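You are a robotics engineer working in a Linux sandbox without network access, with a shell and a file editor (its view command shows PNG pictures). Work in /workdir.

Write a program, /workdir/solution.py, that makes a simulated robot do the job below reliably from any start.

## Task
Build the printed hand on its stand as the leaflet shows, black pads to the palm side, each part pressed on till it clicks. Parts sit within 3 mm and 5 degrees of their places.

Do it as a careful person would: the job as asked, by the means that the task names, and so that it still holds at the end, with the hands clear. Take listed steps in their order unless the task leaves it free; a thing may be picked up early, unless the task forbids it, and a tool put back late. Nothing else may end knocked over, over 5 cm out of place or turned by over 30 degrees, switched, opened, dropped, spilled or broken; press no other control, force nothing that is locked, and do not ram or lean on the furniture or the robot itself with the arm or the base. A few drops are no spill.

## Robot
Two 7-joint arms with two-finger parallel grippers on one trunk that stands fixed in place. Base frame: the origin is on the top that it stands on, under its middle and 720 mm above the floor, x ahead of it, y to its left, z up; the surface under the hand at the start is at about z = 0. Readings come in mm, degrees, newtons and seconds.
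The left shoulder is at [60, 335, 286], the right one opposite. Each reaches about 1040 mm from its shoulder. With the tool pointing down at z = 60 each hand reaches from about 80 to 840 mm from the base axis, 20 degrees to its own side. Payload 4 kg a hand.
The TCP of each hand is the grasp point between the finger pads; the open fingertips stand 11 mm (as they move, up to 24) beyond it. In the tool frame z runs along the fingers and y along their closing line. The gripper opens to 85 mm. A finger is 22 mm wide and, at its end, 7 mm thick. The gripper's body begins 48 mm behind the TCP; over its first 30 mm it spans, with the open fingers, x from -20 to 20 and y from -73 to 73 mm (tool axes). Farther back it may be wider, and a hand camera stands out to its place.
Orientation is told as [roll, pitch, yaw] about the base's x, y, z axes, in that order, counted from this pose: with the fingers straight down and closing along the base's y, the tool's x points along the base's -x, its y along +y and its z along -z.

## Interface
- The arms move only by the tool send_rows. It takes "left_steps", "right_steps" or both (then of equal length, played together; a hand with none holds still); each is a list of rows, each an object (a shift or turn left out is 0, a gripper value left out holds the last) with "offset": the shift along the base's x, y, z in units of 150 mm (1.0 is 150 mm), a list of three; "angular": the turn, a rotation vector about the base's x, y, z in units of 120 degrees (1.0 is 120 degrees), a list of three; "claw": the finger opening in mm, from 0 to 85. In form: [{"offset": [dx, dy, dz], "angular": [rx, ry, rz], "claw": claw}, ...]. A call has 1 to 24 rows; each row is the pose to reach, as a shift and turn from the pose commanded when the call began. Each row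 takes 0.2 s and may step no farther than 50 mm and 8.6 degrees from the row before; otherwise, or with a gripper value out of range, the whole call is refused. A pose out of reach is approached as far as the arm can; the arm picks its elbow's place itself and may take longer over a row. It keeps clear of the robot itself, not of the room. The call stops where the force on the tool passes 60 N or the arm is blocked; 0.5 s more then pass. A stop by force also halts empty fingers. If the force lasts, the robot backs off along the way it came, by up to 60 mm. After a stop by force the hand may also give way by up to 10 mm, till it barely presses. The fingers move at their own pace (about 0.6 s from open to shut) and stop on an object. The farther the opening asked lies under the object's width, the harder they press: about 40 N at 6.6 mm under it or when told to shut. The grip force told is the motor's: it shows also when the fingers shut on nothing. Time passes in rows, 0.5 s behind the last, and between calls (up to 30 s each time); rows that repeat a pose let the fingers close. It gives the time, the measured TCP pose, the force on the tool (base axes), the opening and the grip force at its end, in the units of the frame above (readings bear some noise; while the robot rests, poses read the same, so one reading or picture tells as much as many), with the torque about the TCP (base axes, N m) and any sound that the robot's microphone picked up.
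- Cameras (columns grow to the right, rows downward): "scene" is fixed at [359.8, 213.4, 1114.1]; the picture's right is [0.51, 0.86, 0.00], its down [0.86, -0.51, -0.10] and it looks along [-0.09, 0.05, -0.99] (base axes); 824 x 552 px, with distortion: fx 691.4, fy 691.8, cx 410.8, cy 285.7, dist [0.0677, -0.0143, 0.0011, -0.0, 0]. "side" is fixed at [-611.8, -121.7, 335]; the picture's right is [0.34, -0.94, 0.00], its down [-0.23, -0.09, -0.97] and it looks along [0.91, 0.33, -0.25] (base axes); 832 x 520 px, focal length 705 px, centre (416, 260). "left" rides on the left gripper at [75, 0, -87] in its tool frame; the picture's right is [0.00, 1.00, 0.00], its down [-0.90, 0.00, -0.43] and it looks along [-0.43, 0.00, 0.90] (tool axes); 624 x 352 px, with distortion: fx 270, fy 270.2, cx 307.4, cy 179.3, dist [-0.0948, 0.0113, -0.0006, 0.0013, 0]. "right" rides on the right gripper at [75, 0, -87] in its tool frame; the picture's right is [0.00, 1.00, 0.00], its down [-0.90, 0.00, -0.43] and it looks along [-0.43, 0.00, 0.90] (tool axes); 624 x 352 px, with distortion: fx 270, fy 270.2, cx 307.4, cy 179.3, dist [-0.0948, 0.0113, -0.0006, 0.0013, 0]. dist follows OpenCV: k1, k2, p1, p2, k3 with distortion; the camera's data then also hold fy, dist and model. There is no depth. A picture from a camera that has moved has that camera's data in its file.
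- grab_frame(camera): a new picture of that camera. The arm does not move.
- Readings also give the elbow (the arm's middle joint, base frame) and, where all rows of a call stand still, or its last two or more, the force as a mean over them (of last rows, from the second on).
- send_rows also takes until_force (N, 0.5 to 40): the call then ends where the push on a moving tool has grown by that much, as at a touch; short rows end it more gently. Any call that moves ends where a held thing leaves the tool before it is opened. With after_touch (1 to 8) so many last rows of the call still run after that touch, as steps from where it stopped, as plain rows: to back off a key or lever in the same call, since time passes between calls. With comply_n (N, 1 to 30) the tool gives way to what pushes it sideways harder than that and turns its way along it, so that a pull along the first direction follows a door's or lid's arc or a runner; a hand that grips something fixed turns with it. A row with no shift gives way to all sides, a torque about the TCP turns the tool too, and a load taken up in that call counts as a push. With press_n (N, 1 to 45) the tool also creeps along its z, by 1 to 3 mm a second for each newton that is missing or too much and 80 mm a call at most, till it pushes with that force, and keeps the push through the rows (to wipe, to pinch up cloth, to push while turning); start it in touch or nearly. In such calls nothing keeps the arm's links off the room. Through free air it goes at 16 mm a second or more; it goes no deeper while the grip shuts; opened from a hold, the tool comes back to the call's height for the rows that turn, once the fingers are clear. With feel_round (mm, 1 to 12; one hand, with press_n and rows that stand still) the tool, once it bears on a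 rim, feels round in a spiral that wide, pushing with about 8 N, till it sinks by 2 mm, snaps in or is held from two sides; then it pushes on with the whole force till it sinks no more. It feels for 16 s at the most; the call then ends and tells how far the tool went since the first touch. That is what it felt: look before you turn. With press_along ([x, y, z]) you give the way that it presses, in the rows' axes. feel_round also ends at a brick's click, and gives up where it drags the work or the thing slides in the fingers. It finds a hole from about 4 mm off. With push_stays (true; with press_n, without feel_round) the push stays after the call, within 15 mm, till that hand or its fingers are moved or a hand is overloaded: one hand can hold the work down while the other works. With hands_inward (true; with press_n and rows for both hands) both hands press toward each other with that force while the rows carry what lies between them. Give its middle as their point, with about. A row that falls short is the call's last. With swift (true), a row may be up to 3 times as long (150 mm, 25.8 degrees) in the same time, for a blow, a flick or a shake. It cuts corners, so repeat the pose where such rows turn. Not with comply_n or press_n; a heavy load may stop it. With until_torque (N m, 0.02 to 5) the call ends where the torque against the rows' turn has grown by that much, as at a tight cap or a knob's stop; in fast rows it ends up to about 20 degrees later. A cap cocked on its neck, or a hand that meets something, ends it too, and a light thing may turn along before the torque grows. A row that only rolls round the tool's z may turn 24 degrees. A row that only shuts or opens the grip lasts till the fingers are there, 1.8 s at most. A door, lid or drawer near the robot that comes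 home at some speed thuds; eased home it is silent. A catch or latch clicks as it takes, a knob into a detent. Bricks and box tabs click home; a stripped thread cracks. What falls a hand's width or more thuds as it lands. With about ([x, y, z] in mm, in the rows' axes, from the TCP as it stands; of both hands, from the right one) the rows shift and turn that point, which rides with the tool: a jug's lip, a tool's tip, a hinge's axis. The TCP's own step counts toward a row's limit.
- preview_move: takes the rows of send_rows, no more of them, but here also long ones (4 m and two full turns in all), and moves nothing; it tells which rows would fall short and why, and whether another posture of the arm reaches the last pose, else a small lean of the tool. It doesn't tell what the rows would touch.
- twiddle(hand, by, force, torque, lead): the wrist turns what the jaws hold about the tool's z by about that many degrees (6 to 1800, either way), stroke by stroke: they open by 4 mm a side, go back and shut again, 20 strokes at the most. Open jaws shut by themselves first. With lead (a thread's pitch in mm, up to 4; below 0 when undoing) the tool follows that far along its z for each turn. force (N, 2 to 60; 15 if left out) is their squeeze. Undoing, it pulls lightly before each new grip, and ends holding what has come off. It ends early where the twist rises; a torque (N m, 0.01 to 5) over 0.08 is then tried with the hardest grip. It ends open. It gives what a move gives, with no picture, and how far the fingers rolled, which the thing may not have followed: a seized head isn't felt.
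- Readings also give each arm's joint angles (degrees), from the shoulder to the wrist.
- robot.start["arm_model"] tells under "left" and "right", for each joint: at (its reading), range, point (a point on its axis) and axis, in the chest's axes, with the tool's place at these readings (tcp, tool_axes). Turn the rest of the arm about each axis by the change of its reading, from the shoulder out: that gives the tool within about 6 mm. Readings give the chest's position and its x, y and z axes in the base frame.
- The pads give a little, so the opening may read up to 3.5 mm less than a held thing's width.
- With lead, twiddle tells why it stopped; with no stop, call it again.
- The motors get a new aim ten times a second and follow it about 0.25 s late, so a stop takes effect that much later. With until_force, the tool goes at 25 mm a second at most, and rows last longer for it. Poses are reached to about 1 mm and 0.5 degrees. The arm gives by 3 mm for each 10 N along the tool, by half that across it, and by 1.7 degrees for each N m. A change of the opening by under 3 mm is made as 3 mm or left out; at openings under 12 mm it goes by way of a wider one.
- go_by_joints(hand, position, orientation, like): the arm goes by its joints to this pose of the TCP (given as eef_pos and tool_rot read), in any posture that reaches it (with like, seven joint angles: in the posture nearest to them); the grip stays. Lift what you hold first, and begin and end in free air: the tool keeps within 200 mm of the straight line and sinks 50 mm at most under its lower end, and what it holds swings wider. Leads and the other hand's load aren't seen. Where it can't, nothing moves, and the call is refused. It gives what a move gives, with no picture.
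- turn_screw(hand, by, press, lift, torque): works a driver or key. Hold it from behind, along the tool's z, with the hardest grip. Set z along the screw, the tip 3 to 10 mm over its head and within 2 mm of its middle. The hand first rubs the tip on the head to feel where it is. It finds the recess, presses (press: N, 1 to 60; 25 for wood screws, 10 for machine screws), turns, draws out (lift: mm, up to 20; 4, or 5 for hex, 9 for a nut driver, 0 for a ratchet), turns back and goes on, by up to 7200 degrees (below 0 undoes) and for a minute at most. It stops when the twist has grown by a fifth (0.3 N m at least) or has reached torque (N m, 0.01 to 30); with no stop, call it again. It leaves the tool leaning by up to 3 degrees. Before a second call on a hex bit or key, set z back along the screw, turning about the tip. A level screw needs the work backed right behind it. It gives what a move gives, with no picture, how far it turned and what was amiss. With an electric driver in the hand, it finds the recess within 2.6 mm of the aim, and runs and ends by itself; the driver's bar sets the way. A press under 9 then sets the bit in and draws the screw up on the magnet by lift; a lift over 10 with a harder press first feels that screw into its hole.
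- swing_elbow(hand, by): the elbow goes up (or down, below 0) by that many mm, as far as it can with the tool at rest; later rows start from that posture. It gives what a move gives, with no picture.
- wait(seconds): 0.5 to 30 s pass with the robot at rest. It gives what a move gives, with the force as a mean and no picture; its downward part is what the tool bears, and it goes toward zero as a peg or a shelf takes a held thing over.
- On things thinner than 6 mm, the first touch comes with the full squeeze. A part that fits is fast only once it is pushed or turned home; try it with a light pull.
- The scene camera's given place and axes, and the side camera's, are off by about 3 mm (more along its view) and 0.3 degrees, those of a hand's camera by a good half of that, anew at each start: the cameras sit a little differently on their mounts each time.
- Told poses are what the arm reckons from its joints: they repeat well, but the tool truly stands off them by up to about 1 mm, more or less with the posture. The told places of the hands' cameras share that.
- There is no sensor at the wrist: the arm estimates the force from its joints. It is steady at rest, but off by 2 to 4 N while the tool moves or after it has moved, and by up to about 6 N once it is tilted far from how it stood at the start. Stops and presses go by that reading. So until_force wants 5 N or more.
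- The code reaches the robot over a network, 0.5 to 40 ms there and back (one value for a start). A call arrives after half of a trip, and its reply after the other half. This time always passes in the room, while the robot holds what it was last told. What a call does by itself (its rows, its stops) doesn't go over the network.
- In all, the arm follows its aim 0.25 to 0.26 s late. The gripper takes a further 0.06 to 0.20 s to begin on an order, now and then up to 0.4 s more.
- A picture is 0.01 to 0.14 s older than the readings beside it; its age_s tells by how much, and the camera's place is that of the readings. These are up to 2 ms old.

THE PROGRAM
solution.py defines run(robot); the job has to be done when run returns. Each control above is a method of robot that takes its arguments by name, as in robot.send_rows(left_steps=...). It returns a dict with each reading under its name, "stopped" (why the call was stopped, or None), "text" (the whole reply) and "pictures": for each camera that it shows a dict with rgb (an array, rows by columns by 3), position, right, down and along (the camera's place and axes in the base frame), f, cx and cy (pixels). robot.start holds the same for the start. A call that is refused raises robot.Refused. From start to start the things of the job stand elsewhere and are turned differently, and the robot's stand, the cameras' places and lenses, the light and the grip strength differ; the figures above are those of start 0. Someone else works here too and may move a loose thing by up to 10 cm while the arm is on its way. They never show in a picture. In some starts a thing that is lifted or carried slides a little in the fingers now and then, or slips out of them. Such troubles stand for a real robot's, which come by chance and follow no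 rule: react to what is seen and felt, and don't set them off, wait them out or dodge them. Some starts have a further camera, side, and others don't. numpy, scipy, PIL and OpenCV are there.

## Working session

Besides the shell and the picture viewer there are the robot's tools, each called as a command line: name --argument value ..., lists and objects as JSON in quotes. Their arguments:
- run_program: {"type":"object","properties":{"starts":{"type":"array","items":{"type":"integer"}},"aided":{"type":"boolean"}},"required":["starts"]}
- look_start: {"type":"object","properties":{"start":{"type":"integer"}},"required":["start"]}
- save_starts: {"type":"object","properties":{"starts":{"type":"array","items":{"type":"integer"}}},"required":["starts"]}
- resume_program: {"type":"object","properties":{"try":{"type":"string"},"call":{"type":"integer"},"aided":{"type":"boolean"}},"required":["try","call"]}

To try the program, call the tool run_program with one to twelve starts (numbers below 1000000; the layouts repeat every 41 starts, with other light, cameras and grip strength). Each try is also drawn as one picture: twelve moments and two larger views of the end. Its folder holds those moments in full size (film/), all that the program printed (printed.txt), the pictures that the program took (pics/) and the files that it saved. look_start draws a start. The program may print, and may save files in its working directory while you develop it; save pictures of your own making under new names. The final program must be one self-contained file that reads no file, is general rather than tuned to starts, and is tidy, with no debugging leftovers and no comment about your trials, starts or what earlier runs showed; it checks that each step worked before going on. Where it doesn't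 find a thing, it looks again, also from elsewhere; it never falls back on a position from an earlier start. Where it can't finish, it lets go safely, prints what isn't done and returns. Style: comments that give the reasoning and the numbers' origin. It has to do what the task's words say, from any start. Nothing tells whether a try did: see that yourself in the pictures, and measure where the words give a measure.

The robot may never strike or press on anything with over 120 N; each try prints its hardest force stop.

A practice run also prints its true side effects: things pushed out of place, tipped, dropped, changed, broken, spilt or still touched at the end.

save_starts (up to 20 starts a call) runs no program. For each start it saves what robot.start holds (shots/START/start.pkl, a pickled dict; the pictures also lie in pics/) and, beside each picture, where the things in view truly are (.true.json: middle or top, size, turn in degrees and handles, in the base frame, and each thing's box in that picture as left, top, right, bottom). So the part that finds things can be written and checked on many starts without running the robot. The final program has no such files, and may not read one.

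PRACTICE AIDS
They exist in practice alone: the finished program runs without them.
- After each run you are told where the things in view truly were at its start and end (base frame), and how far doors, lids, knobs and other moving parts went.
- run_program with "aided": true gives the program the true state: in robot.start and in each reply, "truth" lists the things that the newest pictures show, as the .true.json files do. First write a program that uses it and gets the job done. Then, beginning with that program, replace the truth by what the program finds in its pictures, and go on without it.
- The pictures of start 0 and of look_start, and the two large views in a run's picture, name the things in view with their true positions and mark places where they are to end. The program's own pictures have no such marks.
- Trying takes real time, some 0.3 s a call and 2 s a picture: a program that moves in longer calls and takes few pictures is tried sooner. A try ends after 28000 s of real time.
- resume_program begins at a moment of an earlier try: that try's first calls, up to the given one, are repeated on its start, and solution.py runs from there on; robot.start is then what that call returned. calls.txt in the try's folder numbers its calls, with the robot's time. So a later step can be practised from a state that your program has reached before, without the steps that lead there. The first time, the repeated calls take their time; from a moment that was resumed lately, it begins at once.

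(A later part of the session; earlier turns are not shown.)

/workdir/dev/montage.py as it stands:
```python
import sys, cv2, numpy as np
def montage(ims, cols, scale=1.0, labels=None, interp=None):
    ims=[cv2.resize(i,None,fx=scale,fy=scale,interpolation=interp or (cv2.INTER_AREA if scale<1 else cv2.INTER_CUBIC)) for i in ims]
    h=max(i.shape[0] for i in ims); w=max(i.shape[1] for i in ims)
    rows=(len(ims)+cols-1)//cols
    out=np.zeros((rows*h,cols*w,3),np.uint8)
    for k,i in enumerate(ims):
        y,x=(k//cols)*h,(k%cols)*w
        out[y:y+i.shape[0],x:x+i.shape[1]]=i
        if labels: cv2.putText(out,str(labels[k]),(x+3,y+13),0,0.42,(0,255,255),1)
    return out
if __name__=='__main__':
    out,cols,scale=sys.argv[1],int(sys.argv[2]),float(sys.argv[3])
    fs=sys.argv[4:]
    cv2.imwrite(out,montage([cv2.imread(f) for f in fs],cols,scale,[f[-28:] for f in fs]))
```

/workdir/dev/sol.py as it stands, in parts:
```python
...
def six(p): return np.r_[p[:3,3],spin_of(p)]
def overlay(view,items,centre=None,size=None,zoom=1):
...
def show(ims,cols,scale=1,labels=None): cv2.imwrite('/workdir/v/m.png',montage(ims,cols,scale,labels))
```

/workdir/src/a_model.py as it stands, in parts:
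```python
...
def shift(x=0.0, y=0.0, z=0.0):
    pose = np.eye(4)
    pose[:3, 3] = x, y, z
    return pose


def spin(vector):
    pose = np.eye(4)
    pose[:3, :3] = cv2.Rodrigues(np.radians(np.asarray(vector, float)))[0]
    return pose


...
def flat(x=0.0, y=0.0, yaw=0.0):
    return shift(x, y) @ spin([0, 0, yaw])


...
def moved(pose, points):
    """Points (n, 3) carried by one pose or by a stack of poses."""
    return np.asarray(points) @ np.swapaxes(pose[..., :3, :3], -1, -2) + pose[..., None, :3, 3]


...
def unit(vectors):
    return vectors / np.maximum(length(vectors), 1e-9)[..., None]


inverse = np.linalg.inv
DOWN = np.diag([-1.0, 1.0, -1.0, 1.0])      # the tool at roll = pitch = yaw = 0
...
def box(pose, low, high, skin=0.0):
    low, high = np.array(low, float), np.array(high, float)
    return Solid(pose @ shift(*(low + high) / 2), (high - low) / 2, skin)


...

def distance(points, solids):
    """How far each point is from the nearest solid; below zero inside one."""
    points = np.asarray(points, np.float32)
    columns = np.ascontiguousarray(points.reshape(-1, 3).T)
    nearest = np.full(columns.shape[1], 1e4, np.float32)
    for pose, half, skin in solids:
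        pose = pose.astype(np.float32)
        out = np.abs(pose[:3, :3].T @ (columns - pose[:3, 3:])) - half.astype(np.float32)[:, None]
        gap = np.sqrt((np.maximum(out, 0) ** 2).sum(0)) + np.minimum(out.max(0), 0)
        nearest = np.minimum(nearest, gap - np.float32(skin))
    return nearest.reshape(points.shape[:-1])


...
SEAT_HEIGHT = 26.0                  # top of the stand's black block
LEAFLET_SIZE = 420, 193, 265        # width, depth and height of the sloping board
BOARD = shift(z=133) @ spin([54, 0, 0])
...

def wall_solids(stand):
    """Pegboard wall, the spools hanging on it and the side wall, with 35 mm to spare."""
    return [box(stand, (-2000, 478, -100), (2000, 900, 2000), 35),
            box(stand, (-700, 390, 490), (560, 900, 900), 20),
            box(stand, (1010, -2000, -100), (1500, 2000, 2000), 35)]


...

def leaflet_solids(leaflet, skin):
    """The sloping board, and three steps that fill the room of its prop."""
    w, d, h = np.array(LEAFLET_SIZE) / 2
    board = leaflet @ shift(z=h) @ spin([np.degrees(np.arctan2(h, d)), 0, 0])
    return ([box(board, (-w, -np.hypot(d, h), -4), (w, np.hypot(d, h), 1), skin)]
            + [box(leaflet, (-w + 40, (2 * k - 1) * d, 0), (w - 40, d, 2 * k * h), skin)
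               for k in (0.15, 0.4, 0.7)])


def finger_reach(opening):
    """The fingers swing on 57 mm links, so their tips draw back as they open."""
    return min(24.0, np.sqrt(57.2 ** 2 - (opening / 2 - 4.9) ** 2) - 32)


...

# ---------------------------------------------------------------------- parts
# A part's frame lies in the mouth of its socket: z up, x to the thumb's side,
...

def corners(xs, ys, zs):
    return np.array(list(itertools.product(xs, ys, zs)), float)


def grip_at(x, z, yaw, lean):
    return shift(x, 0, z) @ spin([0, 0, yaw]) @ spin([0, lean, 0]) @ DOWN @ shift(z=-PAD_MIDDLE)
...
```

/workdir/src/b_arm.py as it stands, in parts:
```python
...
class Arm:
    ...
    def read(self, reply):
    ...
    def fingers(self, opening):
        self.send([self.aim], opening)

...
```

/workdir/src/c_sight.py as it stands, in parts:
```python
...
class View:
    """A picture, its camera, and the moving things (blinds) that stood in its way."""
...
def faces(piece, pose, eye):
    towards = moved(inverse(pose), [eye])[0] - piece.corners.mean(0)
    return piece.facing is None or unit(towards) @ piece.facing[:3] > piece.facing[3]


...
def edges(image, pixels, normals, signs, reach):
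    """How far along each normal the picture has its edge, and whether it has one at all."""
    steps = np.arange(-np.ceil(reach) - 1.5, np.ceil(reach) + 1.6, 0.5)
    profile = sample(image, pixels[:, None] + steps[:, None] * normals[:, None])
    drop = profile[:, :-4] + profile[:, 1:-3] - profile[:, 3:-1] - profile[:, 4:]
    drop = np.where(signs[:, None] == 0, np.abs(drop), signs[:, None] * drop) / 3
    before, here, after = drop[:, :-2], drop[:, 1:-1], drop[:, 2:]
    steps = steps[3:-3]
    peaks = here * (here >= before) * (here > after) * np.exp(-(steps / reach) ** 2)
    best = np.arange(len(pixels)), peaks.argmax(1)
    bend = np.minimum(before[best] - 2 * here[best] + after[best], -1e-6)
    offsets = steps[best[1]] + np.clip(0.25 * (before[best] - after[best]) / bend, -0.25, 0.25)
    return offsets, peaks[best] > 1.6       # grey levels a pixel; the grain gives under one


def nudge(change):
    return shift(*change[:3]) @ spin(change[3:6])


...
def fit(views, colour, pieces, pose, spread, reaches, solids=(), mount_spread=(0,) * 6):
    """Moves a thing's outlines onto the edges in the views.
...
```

View /workdir/v/m.png

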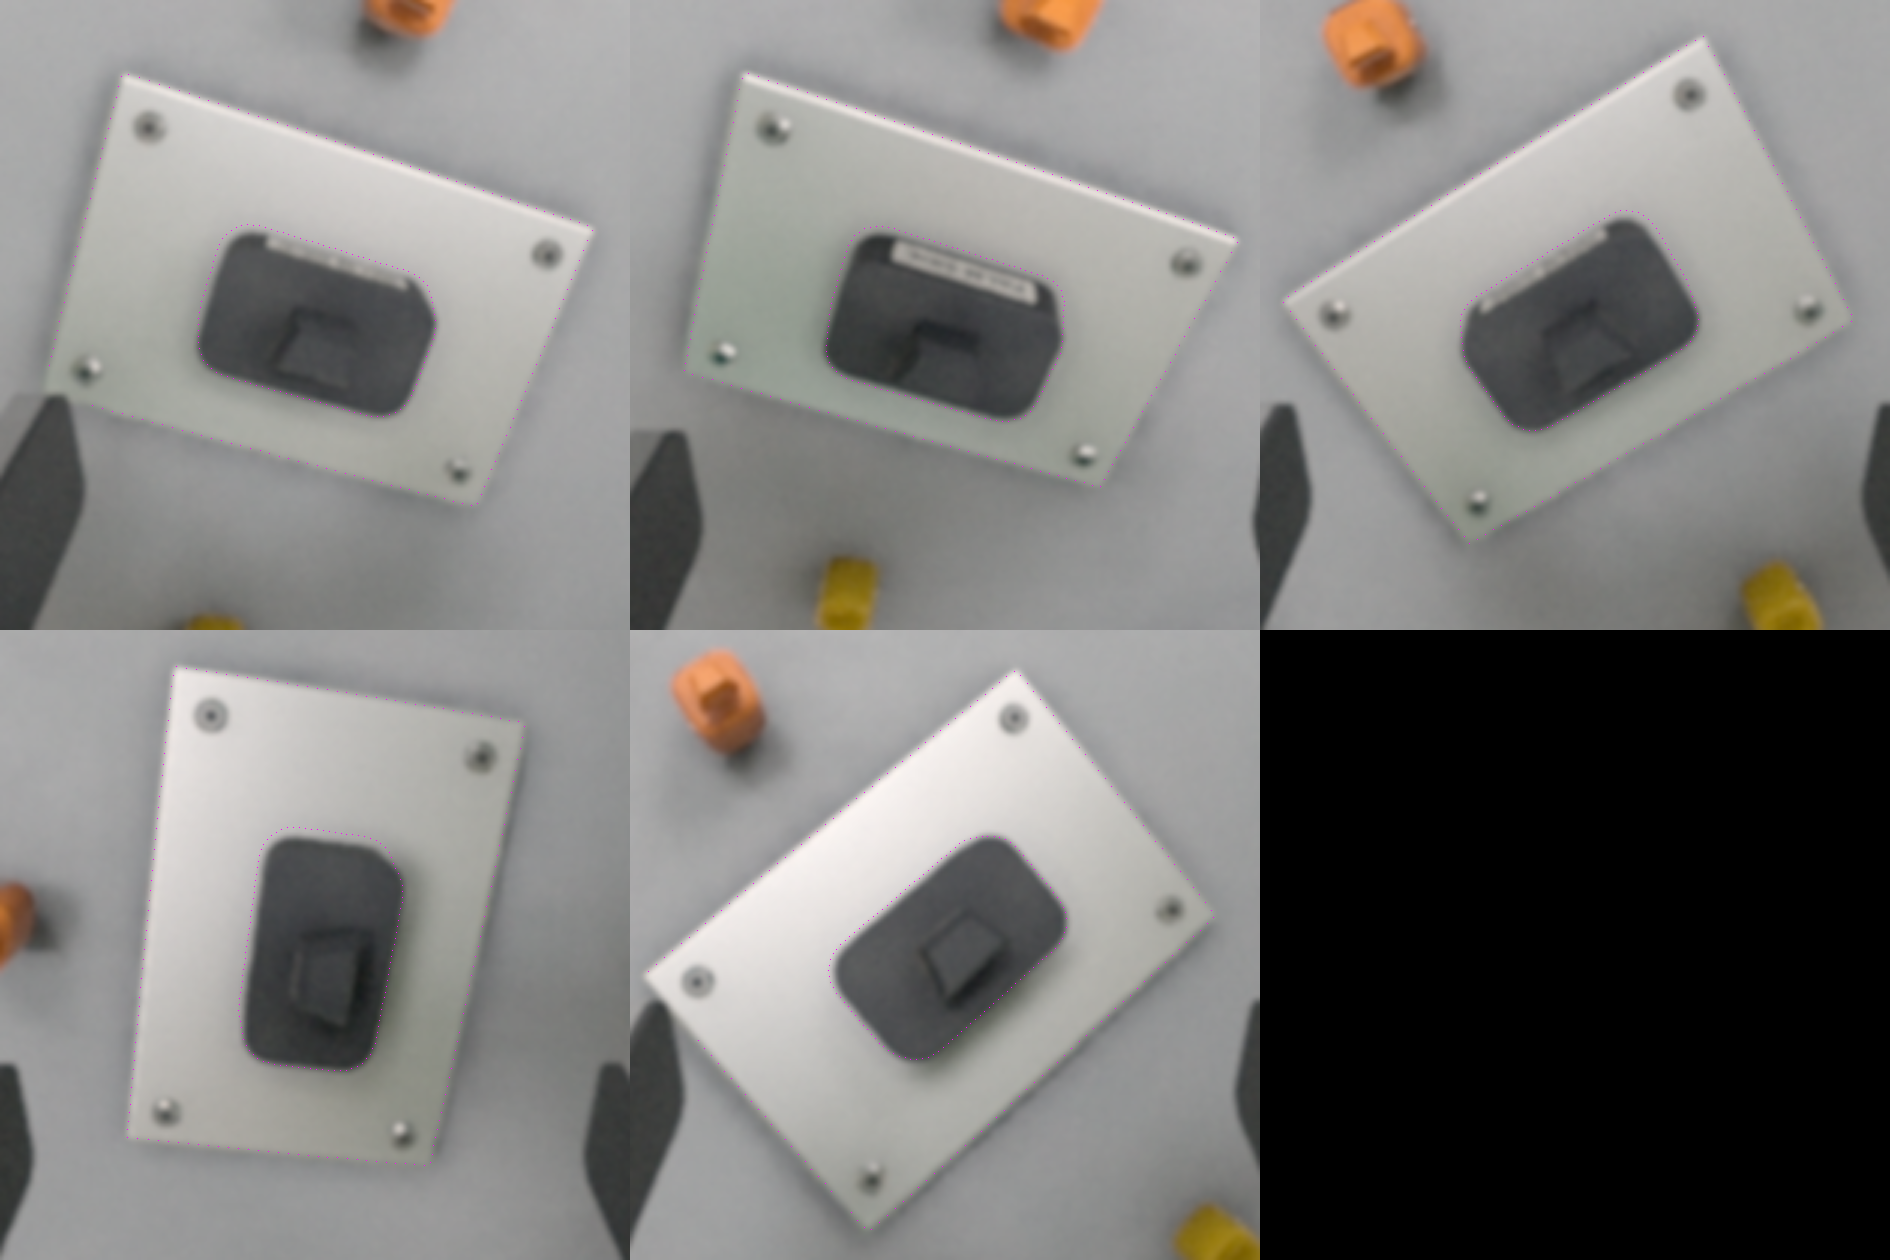

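```bash
cd /workdir && python - <<'E'
s=open('src/a_model.py').read()
i=s.index('# ---------------------------------------------------------------------- parts')
s=s[:i].rstrip('\n')+'\n'
a=s.index('LEAFLET_SIZE ='); b=s.index('def wall_solids')
s=s[:a]+'''# The leaflet's sloping board, told from the middle of the ground that it stands on.
BOARD = shift(0, -19, 135) @ spin([60, 0, 0])
BOARD_HALF = np.array([210, 151, 0])


'''+s[b:]
a=s.index('def leaflet_solids'); b=s.index('def finger_reach')
s=s[:a]+'''def leaflet_solids(leaflet, skin):
    """The board, and three steps that fill the room of its prop."""
    return ([box(leaflet @ BOARD, -BOARD_HALF - (0, 0, 5), BOARD_HALF, skin)]
            + [box(leaflet, (-210, y, 0), (210, 97, z), skin)
               for y, z in ((-70, 40), (-30, 110), (20, 195))])


'''+s[b:]
s=s.replace('''def distance(points, solids):''','''def corners(xs, ys, zs):
    return np.array(list(itertools.product(xs, ys, zs)), float)


def distance(points, solids):''')
open('src/a_model.py','w').write(s)
E
cat > src/a_parts.py <<'E'
# ---------------------------------------------------------------------- parts
# A part's frame lies in the mouth of its socket: z up, x to the thumb's side,
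# the black pad towards -y. Sizes were measured in close pictures.

PEG = 10.0          # height of the small pegs
HALF = 9.5          # half the width of a link or fingertip
PAD_MIDDLE = 13.0   # the grip's middle, beyond the TCP: 11 mm short of the fingers' ends

# A convex piece of a thing's picture. Its rim is brighter inside (sign 1) or darker (-1), and
# doesn't show within the pieces in `hidden`. A flat one only shows from the side it is `facing`.
Piece = namedtuple("Piece", "corners sign hidden facing", defaults=((), None))
Grip = namedtuple("Grip", "tool lean direct")       # `tool` is told in the part's frame


def rounded(half_x, half_y, radius, z):
    """A level rectangle with rounded corners."""
    return np.vstack([corners(np.array([-1, 1]) * (half_x - radius * (1 - np.cos(angle))),
                              np.array([-1, 1]) * (half_y - radius * (1 - np.sin(angle))), [z])
                      for angle in np.linspace(0, np.pi / 2, 5)])


def grip_at(x, z, yaw, lean):
    return shift(x, 0, z) @ spin([0, 0, yaw]) @ spin([0, lean, 0]) @ DOWN @ shift(z=-PAD_MIDDLE)


# The plate's sides can shine like its top, so its near edges are left out.
LABEL = Piece(corners((-20, 20), [-17.5], (11, 22)), 1, facing=(0, -1, 0))
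STAND = [Piece(corners((-65, 65), (-45, 45), [6]), 1, [Piece(corners((-63, 63), (-43, 43), [0]), 1)]),
         Piece(np.vstack([rounded(28, 17, 9, 6), rounded(28, 17, 9, SEAT_HEIGHT)]), -1, [LABEL])]


class Part:
    """A link or a fingertip."""
    width = 2 * HALF    # between the fingers
    socket = PEG        # how far it sinks onto its peg
    hover = 65          # carried this far over its seat, it clears the tallest link

    def __init__(self, name, colour, step, seat, height, pegged):
        self.name, self.colour, self.step = name, colour, step
        self.seat = seat                # where it belongs, in the stand's frame
        self.height, self.pegged = height, pegged
        self.top = height - PEG if pegged else height
        self.middle = np.array([0, 0, self.top / 2 + 3 * pegged])
        self.pieces = self.outline()
        self.grips = self.ways_to_grip()

    def outline(self):
        """Its coloured body and peg, then the pad and the two steel pins that have no colour."""
        circle = 3.2 * np.exp(1j * np.radians(range(0, 360, 45)))
        marks = [Piece(corners((-6, 6), (-9.3, -10.3), (5, self.top - (3 if self.pegged else 6))),
                       -1, facing=(0, -1, 0.15))]
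        marks += [Piece(np.c_[np.full(8, side * HALF), circle.real, 5 + circle.imag], -1,
                        facing=(side, 0, 0)) for side in (1, -1)]
        foot = rounded(HALF, HALF, 5.5, 0)
        if not self.pegged:
            dome = [rounded(*np.cos(a) * np.array([9.1, 9.1, 5.5]), self.top - 10 * (1 - np.sin(a)))
                    for a in np.radians([0, 25, 50, 75])]
            return [Piece(np.vstack([foot] + dome), 1, marks)] + marks
        body = Piece(np.vstack([foot, rounded(9, 9, 5.5, self.top - 1.3),
                                rounded(7.7, 7.7, 4.5, self.top)]), 1)
        key = np.array([(-5.2, 3.7), (5.2, 3.7), (3.2, -3.7), (-3.2, -3.7)])
        peg = Piece(np.vstack([np.c_[key * size, np.full(4, self.top + z)]
                               for size, z in ((1, 0), (1, PEG - 2.5), (0.68, PEG))]), 1)
        return [body._replace(hidden=[peg] + marks), peg._replace(hidden=[body])] + marks

    def ways_to_grip(self):
        """Only an upright grip across the pad is direct: it fits between the built fingers."""
        z = self.top - 9 if self.pegged else 14
        return [Grip(grip_at(0, z, yaw, lean), lean, lean == 0 and yaw % 180 == 0)
                for yaw in (0, 180, 90, 270) for lean in (0, 15, -15, 30, -30, 45, -45, 58)]

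    def solids(self, pose, skin):
        solids = [box(pose, (-4.5, -4.5, 3), (4.5, 4.5, self.top - 4), 5 + skin)]
        return solids + [box(pose, (-5.2, -3.7, self.top), (5.2, 3.7, self.height), skin)] * self.pegged

    def balls(self):
        return np.array([(0, 0, z, 11) for z in np.linspace(8, self.height - 10, 3)])


class Palm(Part):
    """The palm: a slab on a narrow wrist, with a ledge for the thumb."""
    TOP, LEDGE = 84.0, 40.0
    width, socket, hover = 26, 15, 42

    def __init__(self):
        super().__init__("palm", "white", 2, shift(z=SEAT_HEIGHT), self.TOP + PEG, True)

    def outline(self):
        """Its upward faces are brighter than what is round them; its upper pad is black."""
        body = Piece(corners((-47, 48), (-14, 14), (self.LEDGE - 1, self.TOP)), 1)
        return [Piece(corners((-47, 47), (-13, 13), [self.TOP]), 1),
                Piece(corners((47, 75), (-13, 13), [self.LEDGE]), 1, [body]),
                Piece(corners((-38, 38), [-13.5], (60, 77)), -1, facing=(0, -1, -0.2))]

    def ways_to_grip(self):
        """Pressing on wants a grip over the socket; the others only serve to fetch it."""
        ways = [(0, 0), (0, 15), (0, -15), (25, 0), (-25, 0)]
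        ways += [(33 * side, lean * side) for side in (1, -1) for lean in (20, 40, 60)]
        return [Grip(grip_at(x, self.TOP - 13, yaw, lean if yaw == 0 else -lean), lean, x == 0)
                for x, lean in ways for yaw in (0, 180)]

    def solids(self, pose, skin):
        return [box(pose, (-47, -13, 0), (47, 13, self.TOP), skin),
                box(pose, (47, -13, 20), (75, 13, self.LEDGE), skin),
                box(pose, (-41, -4, self.TOP), (41, 4, self.height), skin),
                box(pose, (58, -4, self.LEDGE), (69, 4, self.LEDGE + PEG), skin)]

    def balls(self):
        return np.array([(x, 0, z, 18) for z, xs in ((14, (-14, 14)), (42, (-32, 0, 32)),
                                                     (36, [60]), (72, (-34, 0, 34))) for x in xs])


def parts_of_the_hand():
    """All parts by the leaflet's steps (its step 1 is the stand), the lower ones of a step first."""
    parts = [Palm()]
    ledge = SEAT_HEIGHT + Palm.LEDGE
    parts.append(Part("thumb link", "red", 3, shift(63.7, 0, ledge), 44, True))
    parts.append(Part("thumb tip", "red", 4, shift(63.7, 0, ledge + parts[-1].top), 29, False))
    # Per finger: its peg along the palm; the heights of long link, short link and tip.
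    for colour, x, heights in (("orange", 36, (48, 35, 25)), ("blue", 12, (52, 38, 26)),
                               ("green", -12, (49, 36, 25)), ("yellow", -36, (41, 31, 23))):
        z = SEAT_HEIGHT + Palm.TOP
        names = f"long {colour} link", f"short {colour} link", f"{colour} fingertip"
        for step, name, height in zip((5, 6, 7), names, heights):
            parts.append(Part(name, colour, step, shift(x, 0, z), height, step < 7))
            z += parts[-1].top
    return sorted(parts, key=lambda part: (part.step, part.seat[2, 3] + part.height))


PARTS = parts_of_the_hand()
PALM = PARTS[0]
E
python - <<'E'
s=open('/workdir/src/c_sight.py').read()
s=s.replace("unit(towards) @ piece.facing[:3] > piece.facing[3]","towards @ piece.facing > 0")
s=s.replace("    drop = np.where(signs[:, None] == 0, np.abs(drop), signs[:, None] * drop) / 3\n","    drop = drop * signs[:, None] / 3\n")
open('/workdir/src/c_sight.py','w').write(s)
E
cat >> dev/sol.py <<'E'
BYNAME={{'palm':'white palm','thumb link':'red thumb link','thumb tip':'red thumb tip'}.get(p.name,p.name):p for p in PARTS}
def tpose(t): return shift(z=t['foot_top_z'][0] if 'foot_top_z' in t else 0)@flat(*t['centre'][:2],t['yaw'])@shift(-14.3*('palm' in t['name']))
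E
cat > dev/t14.py <<'E'
from sol import *
L=pickle.load(open('runs/005_start2/log.pkl','rb'))
A=type('A',(),dict(mount=nudge([-0.32,2.15,-2.5,0.12,0.19,0.25])))
ims=[]
for name in('red thumb link','green fingertip','white palm'):
    for t,c,r in L:
        if t!=name: continue
        v=View(r['pictures'][c],arm=A); T={x['name']:x for x in r['truth']}
        if name not in T: continue
        p=BYNAME[name]; P=tpose(T[name]); t0=time.time()
        f=fit([v],p.colour,p.pieces,P,(3,3,0,0,0,5),(5,3,2)); print(name,six(inverse(P)@f.pose),f[2:],round(time.time()-t0,3))
        v.rgb=255*(v.rgb/255)**.6
        ims.append(overlay(v,[(p.pieces,f.pose,(255,255,255) if p is not PALM else (255,0,255))],moved(P,[p.middle])[0],*((90,4) if p is not PALM else (360,1)))[::-1,::-1])
show(ims,5)
E
python dev/t14.py
```

```text
red thumb link [ 0.21 -1.44  0.    0.    0.    0.06] (55, 5) 0.02
red thumb link [-0.98 -1.4   0.    0.    0.    0.86] (53, 7) 0.014
red thumb link [-1.01 -0.74  0.    0.    0.    0.94] (55, 8) 0.015
red thumb link [-1.12 -0.9   0.    0.    0.   -0.37] (72, 24) 0.018
red thumb link [-0.76 -1.41  0.    0.    0.    0.23] (38, 30) 0.018
green fingertip [0.49 1.94 0.   0.   0.   1.06] (23, 45) 0.013
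green fingertip [ 2.   -2.75  0.    0.    0.   -1.02] (39, 26) 0.012
green fingertip [ 0.72 -2.84  0.    0.    0.   -0.75] (56, 6) 0.014
green fingertip [ 1.01 -2.23  0.    0.    0.   -2.8 ] (62, 7) 0.012
green fingertip [ 0.93 -2.21  0.    0.    0.   -3.84] (55, 6) 0.013
white palm [-0.21  0.46  0.    0.    0.   -0.05] (287, 9) 0.016
white palm [0.27 0.54 0.   0.   0.   0.31] (160, 0) 0.014
white palm [1.13 0.22 0.   0.   0.   0.32] (170, 8) 0.014
white palm [1.2  0.51 0.   0.   0.   0.45] (187, 4) 0.014
white palm [1.39 0.58 0.   0.   0.   0.18] (198, 4) 0.014
```

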